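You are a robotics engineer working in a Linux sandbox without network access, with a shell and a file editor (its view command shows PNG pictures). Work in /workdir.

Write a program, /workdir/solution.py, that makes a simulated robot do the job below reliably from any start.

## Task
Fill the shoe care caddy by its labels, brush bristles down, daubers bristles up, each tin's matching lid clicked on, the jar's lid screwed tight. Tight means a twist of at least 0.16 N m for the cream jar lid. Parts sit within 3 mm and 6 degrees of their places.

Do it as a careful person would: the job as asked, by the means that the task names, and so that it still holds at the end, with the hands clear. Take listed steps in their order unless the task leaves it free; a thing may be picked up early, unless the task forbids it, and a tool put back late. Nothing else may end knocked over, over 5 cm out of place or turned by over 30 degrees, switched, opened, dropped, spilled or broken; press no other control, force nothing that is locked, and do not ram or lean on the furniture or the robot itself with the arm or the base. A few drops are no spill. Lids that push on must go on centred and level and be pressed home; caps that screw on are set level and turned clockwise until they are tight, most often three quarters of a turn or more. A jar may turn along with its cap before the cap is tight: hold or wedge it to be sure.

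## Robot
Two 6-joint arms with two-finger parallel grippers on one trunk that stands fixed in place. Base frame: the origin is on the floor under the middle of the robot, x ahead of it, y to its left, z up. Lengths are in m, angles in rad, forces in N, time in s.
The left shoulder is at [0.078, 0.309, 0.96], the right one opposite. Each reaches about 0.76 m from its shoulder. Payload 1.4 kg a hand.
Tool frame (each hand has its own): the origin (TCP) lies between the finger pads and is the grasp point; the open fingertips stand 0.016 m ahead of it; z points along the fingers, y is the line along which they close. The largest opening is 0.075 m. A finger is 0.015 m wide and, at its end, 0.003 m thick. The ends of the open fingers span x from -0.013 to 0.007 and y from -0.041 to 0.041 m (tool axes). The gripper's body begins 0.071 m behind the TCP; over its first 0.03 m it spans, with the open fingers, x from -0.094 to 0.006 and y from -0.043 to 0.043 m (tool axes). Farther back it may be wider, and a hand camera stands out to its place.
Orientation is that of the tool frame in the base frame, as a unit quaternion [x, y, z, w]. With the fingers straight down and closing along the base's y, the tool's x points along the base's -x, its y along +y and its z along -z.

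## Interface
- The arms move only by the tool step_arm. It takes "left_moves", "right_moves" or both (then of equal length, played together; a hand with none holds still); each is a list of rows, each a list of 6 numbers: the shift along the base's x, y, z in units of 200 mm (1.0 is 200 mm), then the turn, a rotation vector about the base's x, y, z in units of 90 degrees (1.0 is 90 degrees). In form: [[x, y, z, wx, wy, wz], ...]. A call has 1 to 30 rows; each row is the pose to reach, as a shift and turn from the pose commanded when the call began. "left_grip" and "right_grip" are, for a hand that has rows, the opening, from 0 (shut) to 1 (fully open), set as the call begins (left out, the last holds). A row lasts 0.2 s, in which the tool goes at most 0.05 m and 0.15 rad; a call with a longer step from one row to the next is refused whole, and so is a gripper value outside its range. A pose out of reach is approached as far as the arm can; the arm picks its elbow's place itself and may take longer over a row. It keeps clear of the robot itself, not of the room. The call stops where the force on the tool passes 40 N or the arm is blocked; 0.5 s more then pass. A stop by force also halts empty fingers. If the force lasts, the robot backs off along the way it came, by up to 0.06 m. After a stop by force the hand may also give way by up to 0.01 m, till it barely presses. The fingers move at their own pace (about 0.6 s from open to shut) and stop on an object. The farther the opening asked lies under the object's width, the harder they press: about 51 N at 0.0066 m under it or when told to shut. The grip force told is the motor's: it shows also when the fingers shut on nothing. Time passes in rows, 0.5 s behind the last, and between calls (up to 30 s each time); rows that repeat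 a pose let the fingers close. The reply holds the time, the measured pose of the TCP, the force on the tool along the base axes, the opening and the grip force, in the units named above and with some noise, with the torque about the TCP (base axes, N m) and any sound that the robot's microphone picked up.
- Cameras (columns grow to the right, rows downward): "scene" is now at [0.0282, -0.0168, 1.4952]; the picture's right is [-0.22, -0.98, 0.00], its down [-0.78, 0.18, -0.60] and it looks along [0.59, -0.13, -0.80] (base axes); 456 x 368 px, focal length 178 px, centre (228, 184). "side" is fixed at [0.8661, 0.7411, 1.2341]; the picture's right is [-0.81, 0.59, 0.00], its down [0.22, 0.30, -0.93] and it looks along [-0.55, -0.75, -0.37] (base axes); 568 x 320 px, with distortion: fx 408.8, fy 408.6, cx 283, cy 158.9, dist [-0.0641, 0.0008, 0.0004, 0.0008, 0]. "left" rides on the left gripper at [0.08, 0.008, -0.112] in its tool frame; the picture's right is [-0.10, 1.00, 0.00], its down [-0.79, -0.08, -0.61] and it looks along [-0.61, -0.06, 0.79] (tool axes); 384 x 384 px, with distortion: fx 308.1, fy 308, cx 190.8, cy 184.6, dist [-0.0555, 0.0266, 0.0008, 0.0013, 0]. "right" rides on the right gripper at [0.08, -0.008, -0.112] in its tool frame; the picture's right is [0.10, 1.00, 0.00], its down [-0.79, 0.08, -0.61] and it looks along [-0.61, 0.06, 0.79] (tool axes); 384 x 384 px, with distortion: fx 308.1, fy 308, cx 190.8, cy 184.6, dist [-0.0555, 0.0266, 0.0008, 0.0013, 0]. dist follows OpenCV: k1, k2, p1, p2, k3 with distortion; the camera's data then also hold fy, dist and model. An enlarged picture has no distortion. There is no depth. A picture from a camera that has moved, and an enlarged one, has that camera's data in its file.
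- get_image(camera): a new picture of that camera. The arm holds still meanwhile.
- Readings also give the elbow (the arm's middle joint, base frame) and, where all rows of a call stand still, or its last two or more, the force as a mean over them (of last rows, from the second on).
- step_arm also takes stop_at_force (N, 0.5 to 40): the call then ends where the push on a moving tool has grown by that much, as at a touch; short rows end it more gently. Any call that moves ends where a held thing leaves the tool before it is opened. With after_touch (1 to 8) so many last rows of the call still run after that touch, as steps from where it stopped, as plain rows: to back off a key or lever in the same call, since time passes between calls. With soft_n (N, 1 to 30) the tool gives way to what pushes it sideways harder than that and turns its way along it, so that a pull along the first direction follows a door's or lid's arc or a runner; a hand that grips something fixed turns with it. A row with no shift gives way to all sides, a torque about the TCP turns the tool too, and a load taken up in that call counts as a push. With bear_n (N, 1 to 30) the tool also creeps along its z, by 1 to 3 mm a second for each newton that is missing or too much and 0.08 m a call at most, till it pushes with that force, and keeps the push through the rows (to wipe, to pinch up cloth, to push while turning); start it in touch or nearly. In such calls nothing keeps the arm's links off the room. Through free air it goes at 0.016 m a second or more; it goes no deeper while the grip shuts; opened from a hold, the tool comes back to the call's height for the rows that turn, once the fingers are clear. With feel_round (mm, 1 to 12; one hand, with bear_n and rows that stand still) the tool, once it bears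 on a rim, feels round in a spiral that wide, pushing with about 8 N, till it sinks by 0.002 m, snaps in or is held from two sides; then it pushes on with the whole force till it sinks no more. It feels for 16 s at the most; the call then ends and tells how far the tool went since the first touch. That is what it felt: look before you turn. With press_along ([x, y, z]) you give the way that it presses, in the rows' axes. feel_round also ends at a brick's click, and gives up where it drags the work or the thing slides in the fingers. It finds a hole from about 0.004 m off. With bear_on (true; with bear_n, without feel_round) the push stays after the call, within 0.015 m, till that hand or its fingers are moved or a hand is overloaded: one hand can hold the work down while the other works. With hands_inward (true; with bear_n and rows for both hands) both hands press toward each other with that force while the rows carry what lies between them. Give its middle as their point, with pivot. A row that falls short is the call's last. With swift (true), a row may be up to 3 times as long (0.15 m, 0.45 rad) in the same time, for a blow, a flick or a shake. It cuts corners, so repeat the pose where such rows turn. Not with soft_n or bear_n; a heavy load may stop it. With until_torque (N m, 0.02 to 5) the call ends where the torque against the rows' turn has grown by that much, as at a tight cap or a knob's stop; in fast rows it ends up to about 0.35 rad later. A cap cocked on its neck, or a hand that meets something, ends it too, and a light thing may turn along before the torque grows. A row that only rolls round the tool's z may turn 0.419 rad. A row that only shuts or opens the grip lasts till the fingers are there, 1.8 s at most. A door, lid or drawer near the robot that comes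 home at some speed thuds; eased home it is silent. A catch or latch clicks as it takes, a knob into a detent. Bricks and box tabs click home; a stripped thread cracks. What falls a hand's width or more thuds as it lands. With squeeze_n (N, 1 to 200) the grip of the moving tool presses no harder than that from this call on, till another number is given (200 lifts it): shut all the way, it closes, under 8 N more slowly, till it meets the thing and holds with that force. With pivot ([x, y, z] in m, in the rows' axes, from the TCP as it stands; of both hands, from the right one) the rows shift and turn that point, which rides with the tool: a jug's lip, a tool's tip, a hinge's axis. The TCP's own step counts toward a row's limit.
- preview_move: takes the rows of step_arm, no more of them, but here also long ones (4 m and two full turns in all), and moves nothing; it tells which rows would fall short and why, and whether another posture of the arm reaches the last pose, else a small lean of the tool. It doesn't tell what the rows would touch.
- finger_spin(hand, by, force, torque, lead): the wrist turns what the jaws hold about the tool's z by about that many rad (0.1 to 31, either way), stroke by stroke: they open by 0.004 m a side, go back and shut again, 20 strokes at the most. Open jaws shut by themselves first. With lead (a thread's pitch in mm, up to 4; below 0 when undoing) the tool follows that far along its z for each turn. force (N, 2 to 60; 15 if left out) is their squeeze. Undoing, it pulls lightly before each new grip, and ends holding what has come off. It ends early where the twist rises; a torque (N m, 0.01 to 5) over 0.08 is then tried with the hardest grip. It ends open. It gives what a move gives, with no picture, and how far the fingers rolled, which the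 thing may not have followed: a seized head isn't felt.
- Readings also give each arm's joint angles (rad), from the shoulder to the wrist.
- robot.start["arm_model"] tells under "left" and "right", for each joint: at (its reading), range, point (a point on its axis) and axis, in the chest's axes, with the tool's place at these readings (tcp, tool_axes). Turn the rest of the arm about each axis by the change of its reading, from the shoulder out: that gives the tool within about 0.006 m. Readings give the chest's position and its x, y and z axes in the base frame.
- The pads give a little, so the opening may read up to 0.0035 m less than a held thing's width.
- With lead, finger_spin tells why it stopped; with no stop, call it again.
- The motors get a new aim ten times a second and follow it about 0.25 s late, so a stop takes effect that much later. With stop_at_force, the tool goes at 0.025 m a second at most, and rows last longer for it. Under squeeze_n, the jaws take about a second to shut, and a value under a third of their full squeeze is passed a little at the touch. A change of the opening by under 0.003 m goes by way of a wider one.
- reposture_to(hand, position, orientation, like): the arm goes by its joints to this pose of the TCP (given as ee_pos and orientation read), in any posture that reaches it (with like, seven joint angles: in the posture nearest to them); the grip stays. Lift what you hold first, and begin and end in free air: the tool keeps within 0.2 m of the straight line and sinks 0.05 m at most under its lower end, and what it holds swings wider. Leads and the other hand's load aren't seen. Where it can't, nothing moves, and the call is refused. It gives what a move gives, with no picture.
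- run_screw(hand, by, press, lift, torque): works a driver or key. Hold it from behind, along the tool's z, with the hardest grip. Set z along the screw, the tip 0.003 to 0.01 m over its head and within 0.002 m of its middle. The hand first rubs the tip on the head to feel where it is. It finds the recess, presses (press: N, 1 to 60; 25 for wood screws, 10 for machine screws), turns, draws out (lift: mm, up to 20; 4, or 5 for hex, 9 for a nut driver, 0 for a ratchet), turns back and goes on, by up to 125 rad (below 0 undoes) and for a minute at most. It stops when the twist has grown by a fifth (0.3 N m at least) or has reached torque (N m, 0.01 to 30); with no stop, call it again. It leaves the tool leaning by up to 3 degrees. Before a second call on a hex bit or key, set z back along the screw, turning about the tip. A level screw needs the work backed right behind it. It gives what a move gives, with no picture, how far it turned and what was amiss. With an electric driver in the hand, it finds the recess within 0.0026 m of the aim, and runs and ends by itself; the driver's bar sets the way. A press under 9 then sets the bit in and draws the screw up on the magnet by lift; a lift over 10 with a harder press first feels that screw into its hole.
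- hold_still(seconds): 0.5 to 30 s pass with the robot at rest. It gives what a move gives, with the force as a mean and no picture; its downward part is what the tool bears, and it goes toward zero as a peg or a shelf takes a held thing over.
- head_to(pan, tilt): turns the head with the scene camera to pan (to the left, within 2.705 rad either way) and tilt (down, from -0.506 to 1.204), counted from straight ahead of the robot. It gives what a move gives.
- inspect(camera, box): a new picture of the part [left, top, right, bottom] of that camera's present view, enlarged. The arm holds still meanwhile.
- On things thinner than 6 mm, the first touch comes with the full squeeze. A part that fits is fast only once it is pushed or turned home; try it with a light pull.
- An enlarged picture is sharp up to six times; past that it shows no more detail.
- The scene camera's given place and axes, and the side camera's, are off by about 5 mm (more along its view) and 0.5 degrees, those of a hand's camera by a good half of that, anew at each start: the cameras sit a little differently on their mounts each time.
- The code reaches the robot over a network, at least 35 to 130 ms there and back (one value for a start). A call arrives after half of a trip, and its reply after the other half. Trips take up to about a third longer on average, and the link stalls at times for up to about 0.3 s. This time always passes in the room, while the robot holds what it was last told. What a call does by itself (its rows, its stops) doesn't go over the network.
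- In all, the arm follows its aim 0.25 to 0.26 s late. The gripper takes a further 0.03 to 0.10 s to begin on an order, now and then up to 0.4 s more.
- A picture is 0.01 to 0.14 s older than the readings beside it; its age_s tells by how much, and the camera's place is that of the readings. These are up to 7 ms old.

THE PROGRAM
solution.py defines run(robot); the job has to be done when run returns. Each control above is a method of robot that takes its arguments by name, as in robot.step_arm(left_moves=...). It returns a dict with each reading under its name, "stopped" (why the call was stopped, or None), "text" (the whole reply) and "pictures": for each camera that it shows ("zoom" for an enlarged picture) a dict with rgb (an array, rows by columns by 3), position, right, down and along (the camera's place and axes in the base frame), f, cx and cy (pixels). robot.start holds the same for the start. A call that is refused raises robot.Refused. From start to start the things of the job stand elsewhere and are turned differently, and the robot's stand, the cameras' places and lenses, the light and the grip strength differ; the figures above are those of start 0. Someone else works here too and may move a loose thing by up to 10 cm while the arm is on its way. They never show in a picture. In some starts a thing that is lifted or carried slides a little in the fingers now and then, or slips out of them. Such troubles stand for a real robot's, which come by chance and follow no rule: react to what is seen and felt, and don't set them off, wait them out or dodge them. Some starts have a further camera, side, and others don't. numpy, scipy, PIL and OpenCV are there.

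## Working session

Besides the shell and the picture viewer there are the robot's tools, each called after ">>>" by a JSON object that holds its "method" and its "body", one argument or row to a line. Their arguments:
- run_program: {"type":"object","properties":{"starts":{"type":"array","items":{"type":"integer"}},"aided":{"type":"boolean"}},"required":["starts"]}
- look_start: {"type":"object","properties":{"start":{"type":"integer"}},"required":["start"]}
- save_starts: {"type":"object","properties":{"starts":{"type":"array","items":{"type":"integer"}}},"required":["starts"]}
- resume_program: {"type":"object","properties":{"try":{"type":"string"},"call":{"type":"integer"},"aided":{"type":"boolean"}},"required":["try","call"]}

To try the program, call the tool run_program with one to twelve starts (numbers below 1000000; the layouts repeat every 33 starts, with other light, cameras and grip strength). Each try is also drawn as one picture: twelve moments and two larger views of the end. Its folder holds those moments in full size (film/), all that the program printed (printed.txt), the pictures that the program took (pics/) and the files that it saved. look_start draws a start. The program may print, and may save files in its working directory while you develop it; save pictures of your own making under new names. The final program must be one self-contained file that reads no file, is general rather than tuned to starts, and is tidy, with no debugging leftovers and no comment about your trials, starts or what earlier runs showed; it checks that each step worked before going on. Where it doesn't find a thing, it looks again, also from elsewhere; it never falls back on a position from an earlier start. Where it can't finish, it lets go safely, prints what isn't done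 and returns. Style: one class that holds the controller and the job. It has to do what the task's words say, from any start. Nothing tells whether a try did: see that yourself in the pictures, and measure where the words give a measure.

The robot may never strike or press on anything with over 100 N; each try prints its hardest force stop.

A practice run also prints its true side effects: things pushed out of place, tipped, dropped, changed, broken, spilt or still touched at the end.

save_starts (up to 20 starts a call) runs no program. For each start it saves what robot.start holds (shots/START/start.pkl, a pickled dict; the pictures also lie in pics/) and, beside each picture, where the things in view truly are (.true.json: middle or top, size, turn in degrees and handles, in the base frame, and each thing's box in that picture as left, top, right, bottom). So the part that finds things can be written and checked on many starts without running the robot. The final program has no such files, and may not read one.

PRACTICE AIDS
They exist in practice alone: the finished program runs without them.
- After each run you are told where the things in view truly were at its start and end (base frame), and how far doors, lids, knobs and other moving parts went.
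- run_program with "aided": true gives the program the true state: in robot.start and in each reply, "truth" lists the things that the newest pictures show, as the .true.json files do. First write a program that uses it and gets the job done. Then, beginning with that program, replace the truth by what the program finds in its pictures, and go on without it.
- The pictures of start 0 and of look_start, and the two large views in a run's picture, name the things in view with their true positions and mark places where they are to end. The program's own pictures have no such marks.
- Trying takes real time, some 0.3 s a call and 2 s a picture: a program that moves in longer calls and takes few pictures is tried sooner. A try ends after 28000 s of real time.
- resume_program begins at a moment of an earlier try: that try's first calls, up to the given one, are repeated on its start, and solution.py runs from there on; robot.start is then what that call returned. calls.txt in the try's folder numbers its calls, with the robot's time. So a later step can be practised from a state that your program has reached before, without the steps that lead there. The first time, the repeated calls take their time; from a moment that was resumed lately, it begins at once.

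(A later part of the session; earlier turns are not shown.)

>>> {"method": "run_program", "body": {
  "starts": [1],
  "aided": true
}}

```text
start 1: the program ran to its end; ended at 3 s after 8 calls; force stops 0; side effects: none; picture: runs/004_start1/film.png
truly, at the start (base frame, m): black wax tin middle [0.476, 0.211, 0.775], turned -36.0 degrees; brown wax tin middle [0.493, 0.324, 0.775], turned 178.0 degrees; red wax tin middle [0.571, 0.212, 0.775], turned 151.0 degrees; shoe cream jar middle [0.585, 0.383, 0.781], turned -127.0 degrees; horsehair brush middle [0.58, -0.365, 0.779], turned 0.0 degrees; suede block middle [0.524, -0.434, 0.778], turned -116.0 degrees; black dauber middle [0.545, 0.14, 0.811], turned -90.0 degrees; white dauber middle [0.451, 0.143, 0.811], turned -4.0 degrees; black wax lid middle [0.595, -0.285, 0.769], turned -90.0 degrees; brown wax lid middle [0.387, -0.346, 0.769], turned -86.0 degrees; red wax lid middle [0.453, -0.433, 0.769], turned 26.0 degrees; cream jar lid middle [0.376, 0.266, 0.767], turned -132.0 degrees; shoe care work board middle [0.515, -0.05, 0.768], turned -90.0 degrees; shoe care caddy middle [0.535, -0.05, 0.782], turned -90.0 degrees
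truly, at the end (base frame, m): black wax tin middle [0.476, 0.211, 0.775], turned -36.0 degrees; brown wax tin middle [0.493, 0.324, 0.775], turned 178.0 degrees; red wax tin middle [0.571, 0.212, 0.775], turned 151.0 degrees; shoe cream jar middle [0.585, 0.383, 0.781], turned -127.0 degrees; horsehair brush middle [0.58, -0.365, 0.779], turned 0.0 degrees; suede block middle [0.524, -0.434, 0.778], turned -116.0 degrees; black dauber middle [0.545, 0.14, 0.811], turned -90.0 degrees; white dauber middle [0.451, 0.143, 0.811], turned -4.0 degrees; black wax lid middle [0.595, -0.285, 0.769], turned -90.0 degrees; brown wax lid middle [0.387, -0.346, 0.769], turned -86.0 degrees; red wax lid middle [0.453, -0.433, 0.769], turned 26.0 degrees; cream jar lid middle [0.376, 0.266, 0.767], turned -132.0 degrees; shoe care work board middle [0.515, -0.05, 0.768], turned -90.0 degrees; shoe care caddy middle [0.535, -0.05, 0.782], turned -90.0 degrees; loose side post middle [0.811, -0.005, 0.926], turned -112.0 degrees; lower side post middle [0.784, 0.142, 0.832], turned -88.0 degrees
array([-0.1335, -0.9911,  0.    ]), 'down': array([-0.8464,  0.114 , -0.5202]), 'along': array([ 0.5155, -0.0694, -0.8541]), 'f': 1092.1, 'cx': -107.5, 'cy': 292.2, 'age_s': 0.025, 'rgb': (368, 456, 3)} ['zoom']
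5.41 times; it has an f, cx and cy of its own
taken
{'position': array([0.2547, 0.2197, 1.0962]), 'right': array([0.1042, 0.9945, 0.0054]), 'down': array([ 0.7841, -0.0855,  0.6148]), 'along': array([ 0.6119, -0.0598, -0.7887]), 'f': 299.0, 'cx': 191.3, 'cy': 184.9, 'age_s': 0.032, 'rgb': (384, 384, 3)}
{'position': array([0.2547, 0.2197, 1.0962]), 'right': array([0.1042, 0.9945, 0.0054]), 'down': array([ 0.7841, -0.0855,  0.6148]), 'along': array([ 0.6119, -0.0598, -0.7887]), 'f': 916.5, 'cx': 272.8, 'cy': 254.1, 'age_s': 0.052, 'rgb': (384, 384, 3)}
{'position': array([ 0.0234, -0.0093,  1.4881]), 'right': array([-0.1335, -0.9911,  0.    ]), 'down': array([-0.8464,  0.114 , -0.5202]), 'along': array([ 0.5155, -0.0694, -0.8541]), 'f': 353.9, 'cx': 224.5, 'cy': 191.0, 'age_s': 0.039, 'rgb': (368, 456, 3)}
clock: 2.5
left_ee_pos: [0.3724, 0.0631, 0.9844]
left_orientation: [0.013, 1.0, -0.005, 0.011]
left_wrist_force: [-6.6, 4.3, -4.0]
left_moment: [-0.01, -0.04, -0.04]
left_grip_width: 0.0749
left_grip_force: 0.0
left_joint angles: [0.59, 0.632, 0.0, 0.97, 1.515, 1.574, 0.564]
left_elbow: [0.2057, 0.2019, 1.1733]
left hand out of reach, approached as far as the arm can: row 6 (row 6: joint 4 at its end (1 is at the shoulder); short by 0.01 m and 0.0 rad)
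right_ee_pos: [0.281, -0.4357, 0.9824]
right_orientation: [0.003, 1.0, -0.004, -0.004]
right_wrist_force: [0.2, 0.7, 0.5]
right_moment: [0.0, 0.01, 0.0]
right_grip_width: 0.0748
right_grip_force: 0.1
right_joint angles: [-0.468, 0.101, 0.0, 1.71, 1.333, 1.583, -0.461]
right_elbow: [0.0993, -0.3209, 1.2236]
left joints allow a turn about the tool's z of: [0.175, -1.396]
chest position: [-0.0001, 0.0, 0.9602]
chest axes: [[1.0, 0.0, 0.0], [0.0, 1.0, 0.0], [0.0, 0.0, 1.0]]
head pan, tilt: [-0.134, 1.025] [] ['stopped', 'text', 'clock', 'left_ee_pos', 'left_orientation', 'left_wrist_force', 'left_moment', 'left_grip_width', 'left_grip_force', 'left_joint angles', 'left_elbow', 'left hand out of reach, approached as far as the arm can', 'right_ee_pos', 'right_orientation', 'right_wrist_force', 'right_moment', 'right_grip_width', 'right_grip_force', 'right_joint angles', 'right_elbow', "left joints allow a turn about the tool's z of", 'chest position', 'chest axes', 'head pan, tilt', 'truth', 'pictures']
```

```bash
cd /workdir; ls -R runs/004_start1; cat runs/004_start1/calls.txt; cut -c1-600 runs/004_start1/printed.txt | head -20; cat > up.py <<'E'
import sys
from PIL import Image
# usage: up.py out scale cols files...
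out=sys.argv[1]; sc=float(sys.argv[2]); cols=int(sys.argv[3]); fs=sys.argv[4:]
ims=[Image.open(f).convert('RGB') for f in fs]
ims=[i.resize((int(i.width*sc),int(i.height*sc)),Image.LANCZOS) for i in ims]
w=max(i.width for i in ims); h=max(i.height for i in ims)
rows=(len(ims)+cols-1)//cols
M=Image.new('RGB',(w*min(cols,len(ims)),h*rows))
for k,i in enumerate(ims): M.paste(i,((k%cols)*w,(k//cols)*h))
M.save(out)
E
```

```text
runs/004_start1:
calls.txt
film
film.png
pics
printed.txt
solution.py

runs/004_start1/film:
00_0s.png
01_0s.png
02_0s.png
03_0s.png
04_0s.png
05_0s.png
06_3s.png
07_3s.png
08_3s.png
09_3s.png
10_3s.png
11_3s.png

runs/004_start1/pics:
000_left.json
000_left.png
000_right.json
000_right.png
000_scene.json
000_scene.png
000_side.json
000_side.png
001_zoom.json
001_zoom.png
002_zoom.json
002_zoom.png
003_zoom.json
003_zoom.png
004_left.json
004_left.png
005_zoom.json
005_zoom.png
006_zoom.json
006_zoom.png
007_zoom.json
007_zoom.png
1 0.1 s inspect
2 0.2 s inspect
3 0.3 s inspect
4 0.4 s get_image
5 0.5 s inspect
6 0.6 s inspect
7 0.7 s inspect
8 2.5 s step_arm
[{'name': 'black wax tin', 'centre': [0.476, 0.211, 0.775], 'size': [0.055, 0.055, 0.027], 'yaw': -36.0, 'tilt': 0, 'foot_top_z': [0.761, 0.788]}, {'name': 'brown wax tin', 'centre': [0.493, 0.324, 0.775], 'size': [0.055, 0.055, 0.027], 'yaw': 178.0, 'tilt': 0, 'foot_top_z': [0.761, 0.788]}, {'name': 'red wax tin', 'centre': [0.571, 0.212, 0.775], 'size': [0.055, 0.055, 0.027], 'yaw': 151.0, 'tilt': 0, 'foot_top_z': [0.761, 0.788]}, {'name': 'shoe cream jar', 'centre': [0.585, 0.383, 0.781], 'size': [0.045, 0.045, 0.052], 'yaw': -127.0, 'tilt': 18, 'foot_top_z': [0.747, 0.815]}, {'name': 'hors
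{'position': array([ 0.0234, -0.0093,  1.4881]), 'right': array([-0.1335, -0.9911,  0.    ]), 'down': array([-0.8464,  0.114 , -0.5202]), 'along': array([ 0.5155, -0.0694, -0.8541]), 'f': 1092.1, 'cx': 650.1, 'cy': 211.1, 'age_s': 0.041, 'rgb': (368, 456, 3)} ['zoom']
5.41 times; it has an f, cx and cy of its own
{'position': array([ 0.0234, -0.0093,  1.4881]), 'right': array([-0.1335, -0.9911,  0.    ]), 'down': array([-0.8464,  0.114 , -0.5202]), 'along': array([ 0.5155, -0.0694, -0.8541]), 'f': 1092.1, 'cx': 260.5, 'cy': 254.4, 'age_s': 0.042, 'rgb': (368, 456, 3)} ['zoom']
5.41 times; it has an f, cx and cy of its own
{'position': array([ 0.0234, -0.0093,  1.4881]), 'right': array([-0.1335, -0.9911,  0.    ]), 'down': array([-0.8464,  0.114 , -0.5202]), 'along': array([ 0.5155, -0.0694, -0.8541]), 'f': 1092.1, 'cx': -107.5, 'cy': 292.2, 'age_s': 0.025, 'rgb': (368, 456, 3)} ['zoom']
5.41 times; it has an f, cx and cy of its own
taken
{'position': array([0.2547, 0.2197, 1.0962]), 'right': array([0.1042, 0.9945, 0.0054]), 'down': array([ 0.7841, -0.0855,  0.6148]), 'along': array([ 0.6119, -0.0598, -0.7887]), 'f': 299.0, 'cx': 191.3, 'cy': 184.9, 'age_s': 0.032, 'rgb': (384, 384, 3)}
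{'position': array([0.2547, 0.2197, 1.0962]), 'right': array([0.1042, 0.9945, 0.0054]), 'down': array([ 0.7841, -0.0855,  0.6148]), 'along': array([ 0.6119, -0.0598, -0.7887]), 'f': 916.5, 'cx': 272.8, 'cy': 254.1, 'age_s': 0.052, 'rgb': (384, 384, 3)}
{'position': array([ 0.0234, -0.0093,  1.4881]), 'right': array([-0.1335, -0.9911,  0.    ]), 'down': array([-0.8464,  0.114 , -0.5202]), 'along': array([ 0.5155, -0.0694, -0.8541]), 'f': 353.9, 'cx': 224.5, 'cy': 191.0, 'age_s': 0.039, 'rgb': (368, 456, 3)}
clock: 2.5
left_ee_pos: [0.3724, 0.0631, 0.9844]
left_orientation: [0.013, 1.0, -0.005, 0.011]
left_wrist_force: [-6.6, 4.3, -4.0]
left_moment: [-0.01, -0.04, -0.04]
left_grip_width: 0.0749
left_grip_force: 0.0
left_joint angles: [0.59, 0.632, 0.0, 0.97, 1.515, 1.574, 0.564]
left_elbow: [0.2057, 0.2019, 1.1733]
```

```bash
cd /workdir; python3 up.py v.png 1.6 2 runs/004_start1/pics/00[1237]_zoom.png
```

```text
(no output)
```

View /workdir/v.png

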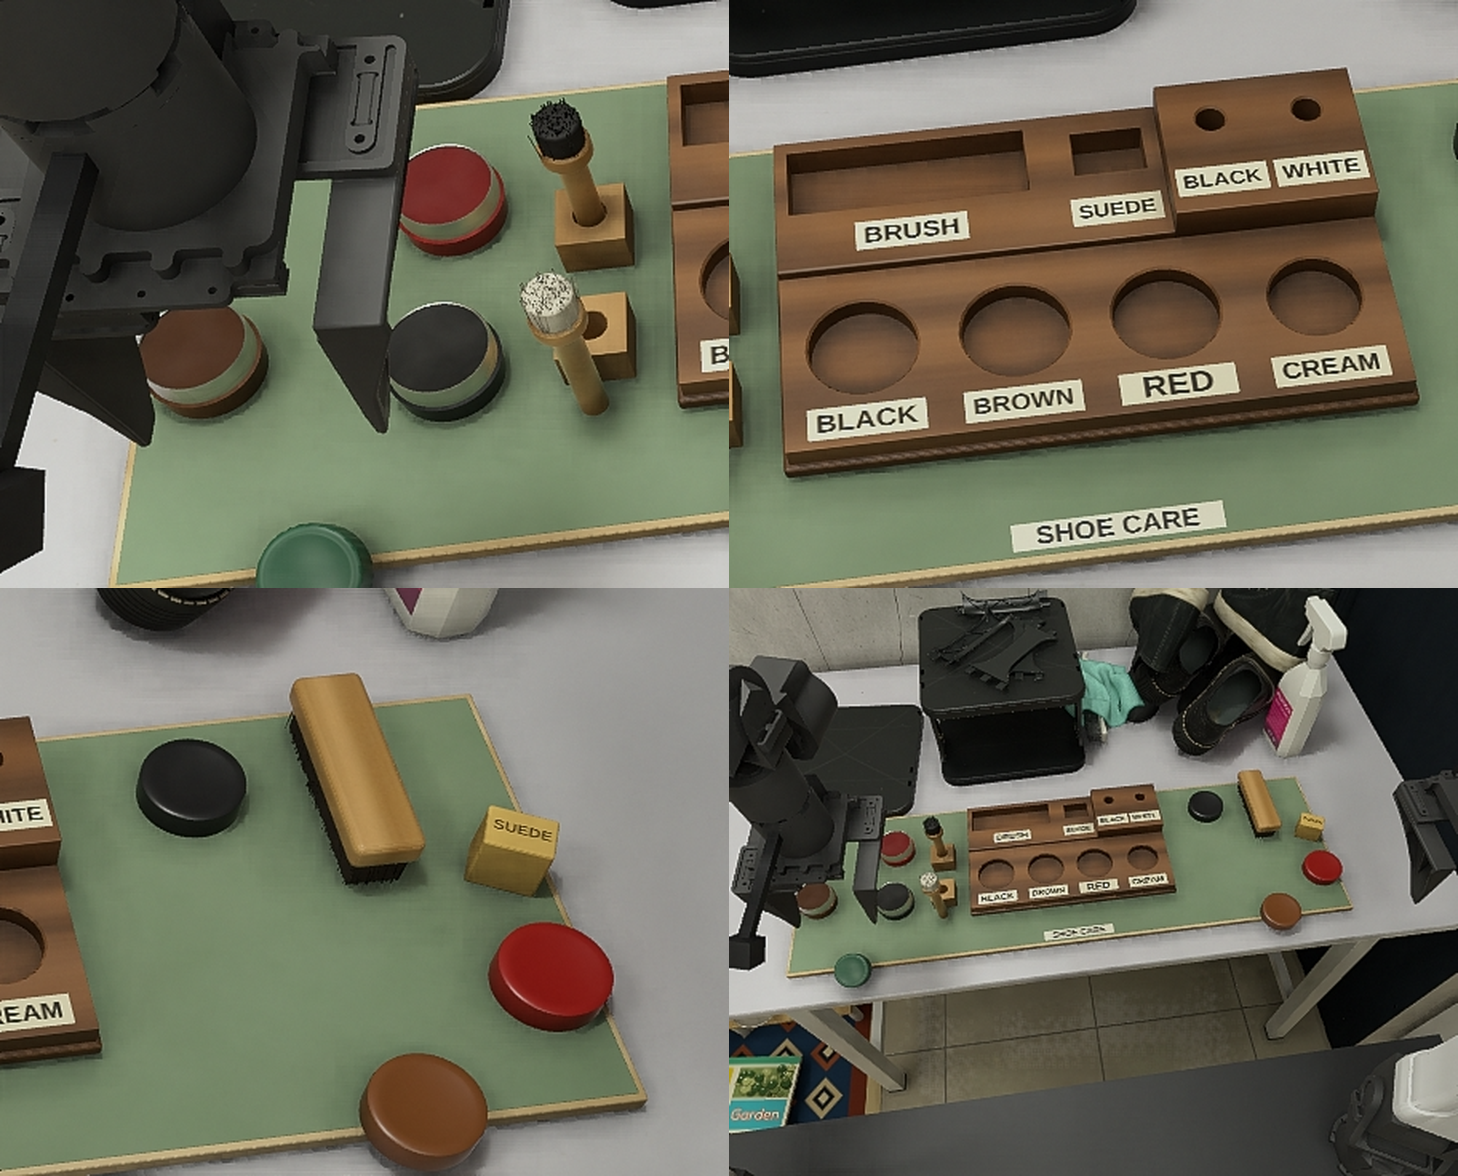

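View /workdir/runs/004_start1/film.png

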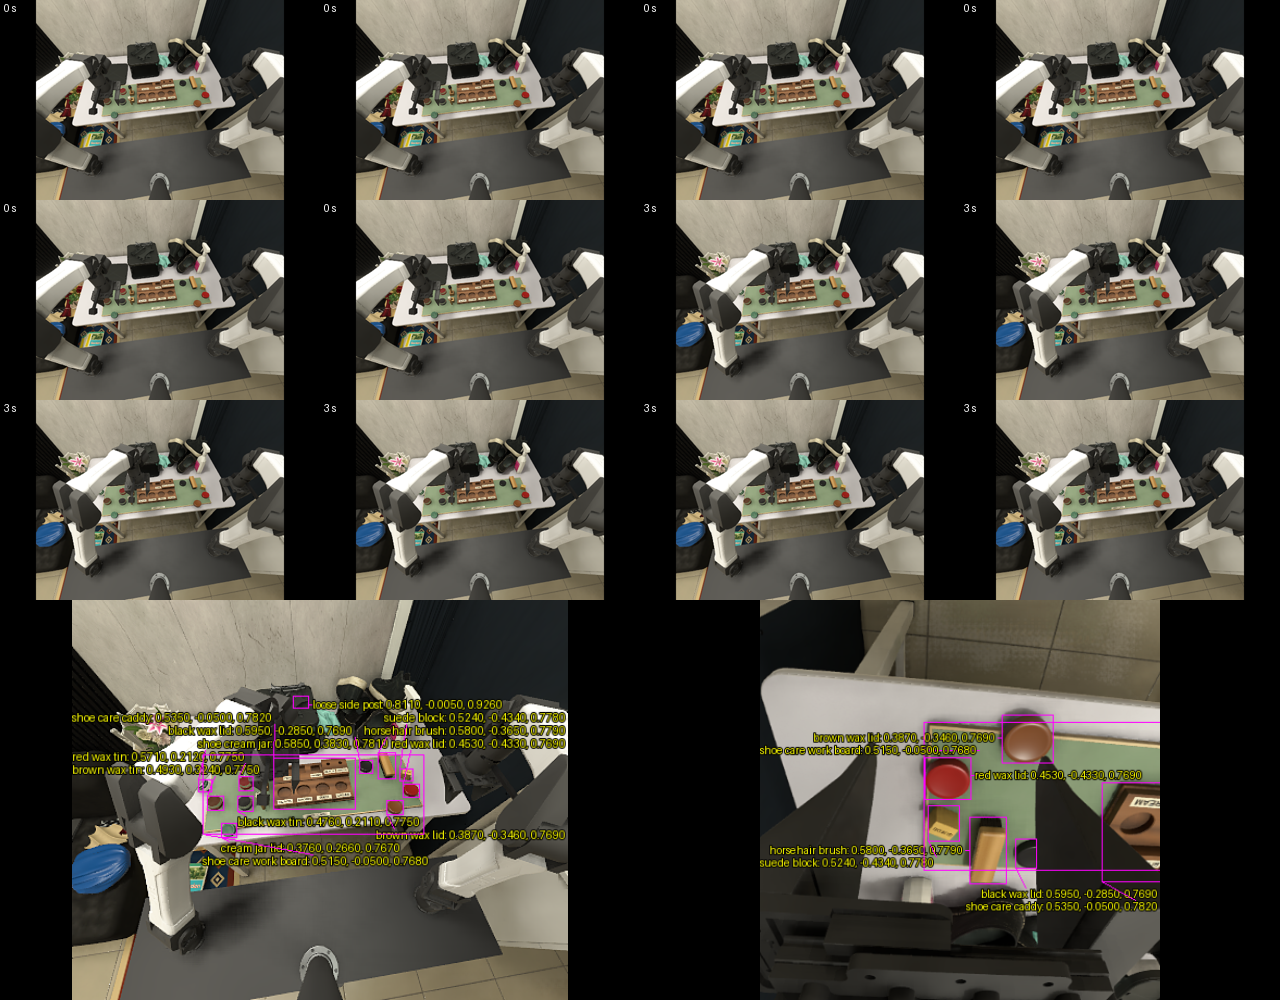

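```bash
mkdir -p /workdir/dev; cd /workdir; cat > dev/k0.py <<'E'
import pickle, numpy as np
from scipy.spatial.transform import Rotation as Rot
np.set_printoptions(precision=4,suppress=True,linewidth=150)
def fk(m,q):
    T=np.eye(4); pts=[];axs=[]
    for i in range(7):
        a=np.array(m['axis'][i]); p=np.array(m['point'][i])
        pts.append(T[:3,:3]@p+T[:3,3]); axs.append(T[:3,:3]@a)
        if np.linalg.norm(a)<.5: continue
        R=Rot.from_rotvec(a/np.linalg.norm(a)*(q[i]-m['at'][i])).as_matrix()
        A=np.eye(4);A[:3,:3]=R;A[:3,3]=p-R@p
        T=T@A
    return np.array(pts),np.array(axs),T[:3,:3]@m['tcp']+T[:3,3],T[:3,:3]@np.array(m['tool_axes']).T
for s in (0,1,2):
  st=pickle.load(open(f'shots/{s}/start.pkl','rb'))
  for h in('left','right'):
    m=st['arm_model'][h]
    P,A,t,R=fk(m,[0,0,0,np.pi/2,0,np.pi/2,0])
    if s==0: print(h);print(np.c_[P,A]);print(t);print(R)
    else: print(h,P[3],P[4],P[5],P[6],t,R[:,2])
for s in range(0,33,4):
  st=pickle.load(open(f'shots/{s}/start.pkl','rb'))
  print(s,[(k,p['f'],p['cx'],p['cy'],p['rgb'].shape[:2]) for k,p in st['pictures'].items()], st['pictures']['scene']['position'])
  for h in('left','right'):
    R=Rot.from_quat(st[h+'_orientation']).as_matrix(); p=st['pictures'][h]
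    print('   ',R.T@(p['position']-st[h+'_ee_pos']),R.T@p['along'],R.T@p['right'],p.get('dist'))
E
python3 dev/k0.py
```

```text
left
[[ 0.06    0.3    -0.0409  0.      0.     -1.    ]
 [ 0.08    0.3    -0.     -0.0001  1.      0.    ]
 [ 0.08    0.3    -0.      0.      0.      0.    ]
 [ 0.08    0.3     0.264  -0.0001  1.     -0.    ]
 [ 0.3249  0.3     0.324  -0.0001  1.      0.    ]
 [ 0.3989  0.3     0.3636 -0.0001 -0.      1.    ]
 [ 0.4342  0.3     0.324  -1.      0.     -0.0001]]
[0.5653 0.3001 0.28  ]
[[ 0.0001  0.0001  1.    ]
 [-0.      1.     -0.    ]
 [-1.     -0.0001  0.0001]]
right
[[ 0.06   -0.3    -0.0409  0.      0.      1.    ]
 [ 0.08   -0.3     0.      0.0001  1.      0.    ]
 [ 0.08   -0.3     0.      0.      0.      0.    ]
 [ 0.0799 -0.3     0.264   0.0001  1.     -0.    ]
 [ 0.3249 -0.3     0.3241  0.0001  1.      0.    ]
 [ 0.399  -0.3     0.3636  0.0001 -0.     -1.    ]
 [ 0.4343 -0.3     0.3241  1.     -0.0001  0.0001]]
[ 0.5653 -0.3     0.2801]
[[ 0.0001  0.0001  1.    ]
 [-0.0001  1.     -0.0001]
 [-1.     -0.0001  0.0001]]
left [0.08  0.3   0.264] [0.325 0.3   0.324] [0.399  0.3    0.3635] [0.4343 0.3    0.3239] [0.5652 0.2999 0.2799] [ 1.     -0.0001 -0.    ]
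right [ 0.0801 -0.3     0.264 ] [ 0.325 -0.3    0.324] [ 0.3991 -0.3     0.3635] [ 0.4343 -0.3     0.324 ] [ 0.5654 -0.3     0.28  ] [ 1.     -0.0001 -0.0002]
left [0.0801 0.3    0.264 ] [0.325  0.2999 0.324 ] [0.399  0.3    0.3635] [0.4343 0.3    0.324 ] [0.5654 0.3    0.28  ] [1. 0. 0.]
right [ 0.08   -0.2999  0.264 ] [ 0.325  -0.3     0.3241] [ 0.3991 -0.2999  0.3635] [ 0.4343 -0.3     0.324 ] [ 0.5654 -0.3     0.2801] [1.     0.0002 0.0001]
0 [('scene', 178.0, 228.0, 184.0, (368, 456)), ('right', 308.1, 190.8, 184.6, (384, 384)), ('left', 308.1, 190.8, 184.6, (384, 384)), ('side', 408.8, 283.0, 158.9, (320, 568))] [ 0.0282 -0.0168  1.4952]
    [ 0.0803  0.0079 -0.1118] [-0.6089 -0.0589  0.791 ] [-0.0974  0.9952 -0.0009] [-0.0555  0.0266  0.0008  0.0013  0.    ]
    [ 0.0796 -0.0068 -0.1116] [-0.6092  0.0599  0.7907] [ 0.0971  0.9953 -0.0009] [-0.0555  0.0266  0.0008  0.0013  0.    ]
4 [('scene', 213.1, 228.0, 184.0, (368, 456)), ('right', 308.1, 190.8, 184.6, (384, 384)), ('left', 308.1, 190.8, 184.6, (384, 384)), ('side', 408.8, 283.0, 158.9, (320, 568))] [ 0.0291 -0.0057  1.4941]
    [ 0.0804  0.0076 -0.1116] [-0.6099 -0.0585  0.7904] [-0.0953  0.9954  0.0002] [-0.0555  0.0266  0.0008  0.0013  0.    ]
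    [ 0.0805 -0.0073 -0.1116] [-0.6071  0.059   0.7923] [0.0984 0.9952 0.0013] [-0.0555  0.0266  0.0008  0.0013  0.    ]
8 [('scene', 224.7, 228.0, 184.0, (368, 456)), ('right', 308.1, 190.8, 184.6, (384, 384)), ('left', 308.1, 190.8, 184.6, (384, 384)), ('side', 396.5, 283.0, 158.9, (320, 568))] [ 0.0191 -0.0112  1.4842]
    [ 0.0805  0.0077 -0.1117] [-0.6083 -0.0593  0.7915] [-0.0973  0.9952 -0.0004] [-0.0555  0.0266  0.0008  0.0013  0.    ]
    [ 0.0807 -0.0076 -0.1117] [-0.6069  0.0608  0.7923] [ 0.0986  0.9951 -0.0011] [-0.0555  0.0266  0.0008  0.0013  0.    ]
12 [('scene', 188.4, 228.0, 184.0, (368, 456)), ('right', 308.1, 190.8, 184.6, (384, 384)), ('left', 308.1, 190.8, 184.6, (384, 384)), ('side', 408.8, 283.0, 158.9, (320, 568))] [0.0292 0.0035 1.494 ]
    [ 0.0798  0.0083 -0.1117] [-0.6088 -0.0593  0.7912] [-0.0961  0.9954  0.0006] [-0.0555  0.0266  0.0008  0.0013  0.    ]
    [ 0.0796 -0.0092 -0.1113] [-0.6088  0.0609  0.791 ] [ 0.0995  0.9951 -0.    ] [-0.0555  0.0266  0.0008  0.0013  0.    ]
16 [('scene', 222.2, 228.0, 184.0, (368, 456)), ('right', 308.1, 190.8, 184.6, (384, 384)), ('left', 308.1, 190.8, 184.6, (384, 384)), ('side', 408.8, 283.0, 158.9, (320, 568))] [ 0.029  -0.0185  1.4967]
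    [ 0.0804  0.008  -0.1115] [-0.6093 -0.0612  0.7906] [-0.0994  0.995   0.0004] [-0.0555  0.0266  0.0008  0.0013  0.    ]
    [ 0.0798 -0.0067 -0.1113] [-0.6103  0.059   0.79  ] [ 0.0955  0.9955 -0.0006] [-0.0555  0.0266  0.0008  0.0013  0.    ]
20 [('scene', 181.7, 228.0, 184.0, (368, 456)), ('right', 308.1, 190.8, 184.6, (384, 384)), ('left', 308.1, 190.8, 184.6, (384, 384)), ('side', 408.8, 283.0, 158.9, (320, 568))] [ 0.0221 -0.0027  1.4863]
    [ 0.0797  0.0076 -0.1117] [-0.6087 -0.0612  0.7911] [-0.0979  0.9952  0.0017] [-0.0555  0.0266  0.0008  0.0013  0.    ]
    [ 0.0808 -0.0086 -0.1117] [-0.6077  0.0596  0.7919] [0.0982 0.9952 0.0005] [-0.0555  0.0266  0.0008  0.0013  0.    ]
24 [('scene', 206.1, 228.0, 184.0, (368, 456)), ('right', 308.1, 190.8, 184.6, (384, 384)), ('left', 308.1, 190.8, 184.6, (384, 384)), ('side', 374.8, 283.0, 158.9, (320, 568))] [ 0.0148 -0.0033  1.4798]
    [ 0.0799  0.0076 -0.1117] [-0.6097 -0.0593  0.7903] [-0.0977  0.9952 -0.0007] [-0.0555  0.0266  0.0008  0.0013  0.    ]
    [ 0.0807 -0.0087 -0.1109] [-0.6088  0.0587  0.7912] [0.0967 0.9952 0.0005] [-0.0555  0.0266  0.0008  0.0013  0.    ]
28 [('scene', 219.0, 228.0, 184.0, (368, 456)), ('right', 308.1, 190.8, 184.6, (384, 384)), ('left', 308.1, 190.8, 184.6, (384, 384)), ('side', 395.9, 283.0, 158.9, (320, 568))] [ 0.0215 -0.0024  1.4856]
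    [ 0.0803  0.0081 -0.1119] [-0.6094 -0.0593  0.7907] [-0.0966  0.9953  0.0002] [-0.0555  0.0266  0.0008  0.0013  0.    ]
    [ 0.0794 -0.0067 -0.1113] [-0.6106  0.0589  0.7898] [0.0963 0.9954 0.0001] [-0.0555  0.0266  0.0008  0.0013  0.    ]
32 [('scene', 183.1, 228.0, 184.0, (368, 456)), ('right', 308.1, 190.8, 184.6, (384, 384)), ('left', 308.1, 190.8, 184.6, (384, 384)), ('side', 408.8, 283.0, 158.9, (320, 568))] [ 0.02   -0.0162  1.486 ]
    [ 0.0804  0.0077 -0.1115] [-0.6104 -0.0602  0.7897] [-0.0984  0.9952 -0.0001] [-0.0555  0.0266  0.0008  0.0013  0.    ]
    [ 0.081  -0.008  -0.1117] [-0.6092  0.0597  0.7907] [ 0.0962  0.9954 -0.0011] [-0.0555  0.0266  0.0008  0.0013  0.    ]
```

```bash
cd /workdir; cat > dev/arm.py <<'E'
import numpy as np, pickle
from scipy.spatial.transform import Rotation as Rot
def rx(a): return Rot.from_rotvec([a,0,0]).as_matrix()
def ry(a): return Rot.from_rotvec([0,a,0]).as_matrix()
def rz(a): return Rot.from_rotvec([0,0,a]).as_matrix()
DOWN=np.diag([-1.,1,-1])
LO=np.array([-2.58,-1.536,.035,-1.536,.035,-2.059]);HI=np.array([2.58,2.059,3.054,1.536,3.107,2.059])
SG={'left':1,'right':-1}
def fk(h,q,frames=False):
    s=SG[h]
    p=np.array([.06,.3*s,.96]); R=rz(-s*q[0]); F=[(p,R)]
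    p=p+R@[.02,0,0]; R=R@ry(q[1]); F.append((p,R))
    p=p+R@[0,0,.264]; R=R@ry(q[2]-np.pi/2); F.append((p,R))
    p=p+R@[.245,0,.06]; R=R@ry(q[3]); F.append((p,R))
    p=p+R@[.074,0,0]; R=R@rz(s*(q[4]-np.pi/2)); F.append((p,R))
    R=R@rx(-s*q[5]); F.append((p,R))
    p=p+R@[.1663,0,-.044]; R=R@ry(np.pi/2)
    return (p,R,F) if frames else (p,R)
def ik(h,p,R):
    s=SG[h]
    W=p-R@[.044,0,.1663]-[.06,.3*s,.96]
    az=np.arctan2(W[1],W[0]); r=np.hypot(W[0],W[1])
    M=rz(-az)@R@ry(-np.pi/2)
    yaw=np.arcsin(M[1,0]); pit=np.arctan2(-M[2,0],M[0,0]); roll=np.arctan2(-M[1,2],M[1,1])
    a=r-.02-.074*np.cos(pit); b=W[2]+.074*np.sin(pit)
    L1=.264;L2=np.hypot(.245,.06); d=np.hypot(a,b)
    c=(d*d-L1*L1-L2*L2)/(2*L1*L2)
    if abs(c)>1: return None
    e=np.arccos(c)
    q2=np.arctan2(a,b)-np.arctan2(L2*np.sin(e),L1+L2*np.cos(e))
    q3=e+np.arctan2(.06,.245)
    q4=pit-q2-q3+np.pi/2
    q=np.array([-s*az,q2,q3,q4,np.pi/2+s*yaw,-s*roll])
    return q
def ok(q,m=0.): return q is not None and (q>LO+m).all() and (q<HI-m).all()
def q6(r,h): return np.delete(np.array(r[h+'_joint angles']),2)
def pose(r,h): return np.array(r[h+'_ee_pos']),Rot.from_quat(r[h+'_orientation']).as_matrix()
class Bot:
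    def __init__(s,robot):
        s.rb=robot; s.r=robot.start; s.cmd={h:pose(s.r,h) for h in SG}
    def step(s,**k):
        s.r=s.rb.step_arm(**k); return s.r
    def rows(s,h,path):
        p0,R0=s.cmd[h]
        return [list(np.r_[(p-p0)/.2,Rot.from_matrix(R@R0.T).as_rotvec()/(np.pi/2)]) for p,R in path]
    def jpath(s,h,p,R,sp=.035,sr=.12):
        q0=ik(h,*s.cmd[h]); q1=ik(h,np.array(p),R)
        assert ok(q1),(h,p,q1)
        for n in range(1,200):
            P=[fk(h,q0+(q1-q0)*i/n) for i in range(n+1)]
            if all(np.linalg.norm(a[0]-b[0])<sp and Rot.from_matrix(a[1]@b[1].T).magnitude()<sr for a,b in zip(P,P[1:])): return P[1:]
    def play(s,paths,**k):
        n=max(map(len,paths.values()))
        paths={h:P+[P[-1]]*(n-len(P)) for h,P in paths.items()}
        for i in range(0,n,30):
            s.step(**{h+'_moves':s.rows(h,P[i:i+30]) for h,P in paths.items()},**k)
            for h,P in paths.items(): s.cmd[h]=P[i:i+30][-1]
            if s.r['stopped']: print('STOPPED',s.r['stopped']); break
        return s.r
    def go(s,h,p,R,**k): return s.play({h:s.jpath(h,p,R)},**k)
    def line(s,h,p,R=None,n=None,hold=0,**k):
        p0,R0=s.cmd[h]; p=np.array(p,float); R=R0 if R is None else R
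        w=Rot.from_matrix(R@R0.T).as_rotvec()
        n=n or int(max(np.linalg.norm(p-p0)/.03,np.linalg.norm(w)/.12))+1
        P=[(p0+(p-p0)*i/n,Rot.from_rotvec(w*i/n).as_matrix()@R0) for i in range(1,n+1)]
        return s.play({h:P+[P[-1]]*hold},**k)
    def park(s):
        s.play({h:s.jpath(h,[.17,.53*g,1.0],rz(g*1.1)@DOWN) for h,g in SG.items()})
def proj(p,X):
    d=np.array(X)-p['position']; z=d@p['along']
    return np.stack([p['cx']+p['f']*(d@p['right'])/z, p['cy']+p['f']*(d@p['down'])/z],-1)
if __name__=='__main__':
    np.set_printoptions(precision=4,suppress=True,linewidth=150)
    for i in range(33):
        st=pickle.load(open(f'/workdir/shots/{i}/start.pkl','rb'))
        for h in SG:
            q=q6(st,h); p,R=fk(h,q); p2,R2=pose(st,h)
            if i<4: print(h,p-p2,Rot.from_matrix(R@R2.T).as_rotvec(),ik(h,p,R)-q)
E
python3 dev/arm.py
cat > solution.py <<'E'
import sys,os,time; sys.path.insert(0,'/workdir/dev')
from arm import *
def run(robot):
    print(os.getcwd())
    b=Bot(robot); b.park()
    print(b.r['text'])
    out={}
    r=robot.head_to(pan=-0.1,tilt=1.0)
    r=robot.get_image(camera='scene'); p=r['pictures']['scene']; out['full']=p; out['truth']=r['truth']
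    T={t['name']:t for t in r['truth']}
    c=np.mean([T[k]['centre'] for k in T if k in('black wax lid','red wax tin')],0)
    if 'shoe care caddy' in T: c=np.array(T['shoe care caddy']['centre'])
    else: c=c+[-.06,-.01,0]
    out['z']=[]
    for k,dy in enumerate([0.33,0,-0.33]):
        u,v=proj(p,c+[-0.03,dy,0]); w=p['f']*.25; hh=w*368/456
        r=robot.inspect(camera='scene',box=[int(u-w),int(v-hh),int(u+w),int(v+hh)])
        out['z'].append(r['pictures']['zoom'])
    pickle.dump(out,open('survey.pkl','wb'))
E
```

```text
left [0.0002 0.0001 0.0001] [ 0.0001 -0.0017  0.001 ] [-0. -0.  0. -0.  0. -0.]
right [0.0004 0.0001 0.0005] [-0.0003 -0.0013  0.001 ] [ 0.  0.  0. -0.  0.  0.]
left [ 0.0001  0.0003 -0.    ] [ 0.0002 -0.0004  0.001 ] [ 0. -0.  0. -0.  0.  0.]
right [ 0.0004 -0.0001  0.0003] [-0.0001 -0.0013 -0.001 ] [ 0.  0.  0. -0.  0.  0.]
left [0.0001 0.0003 0.0003] [-0.0002 -0.0008  0.001 ] [-0. -0.  0. -0.  0. -0.]
right [-0.      0.0003 -0.0003] [0.0012 0.0018 0.001 ] [ 0. -0. -0.  0.  0. -0.]
left [-0.0001  0.0001 -0.0001] [-0.0011 -0.0003 -0.    ] [ 0. -0.  0.  0.  0. -0.]
right [-0.0002  0.0003  0.0002] [ 0.0005 -0.0001  0.001 ] [ 0. -0.  0. -0.  0.  0.]
```

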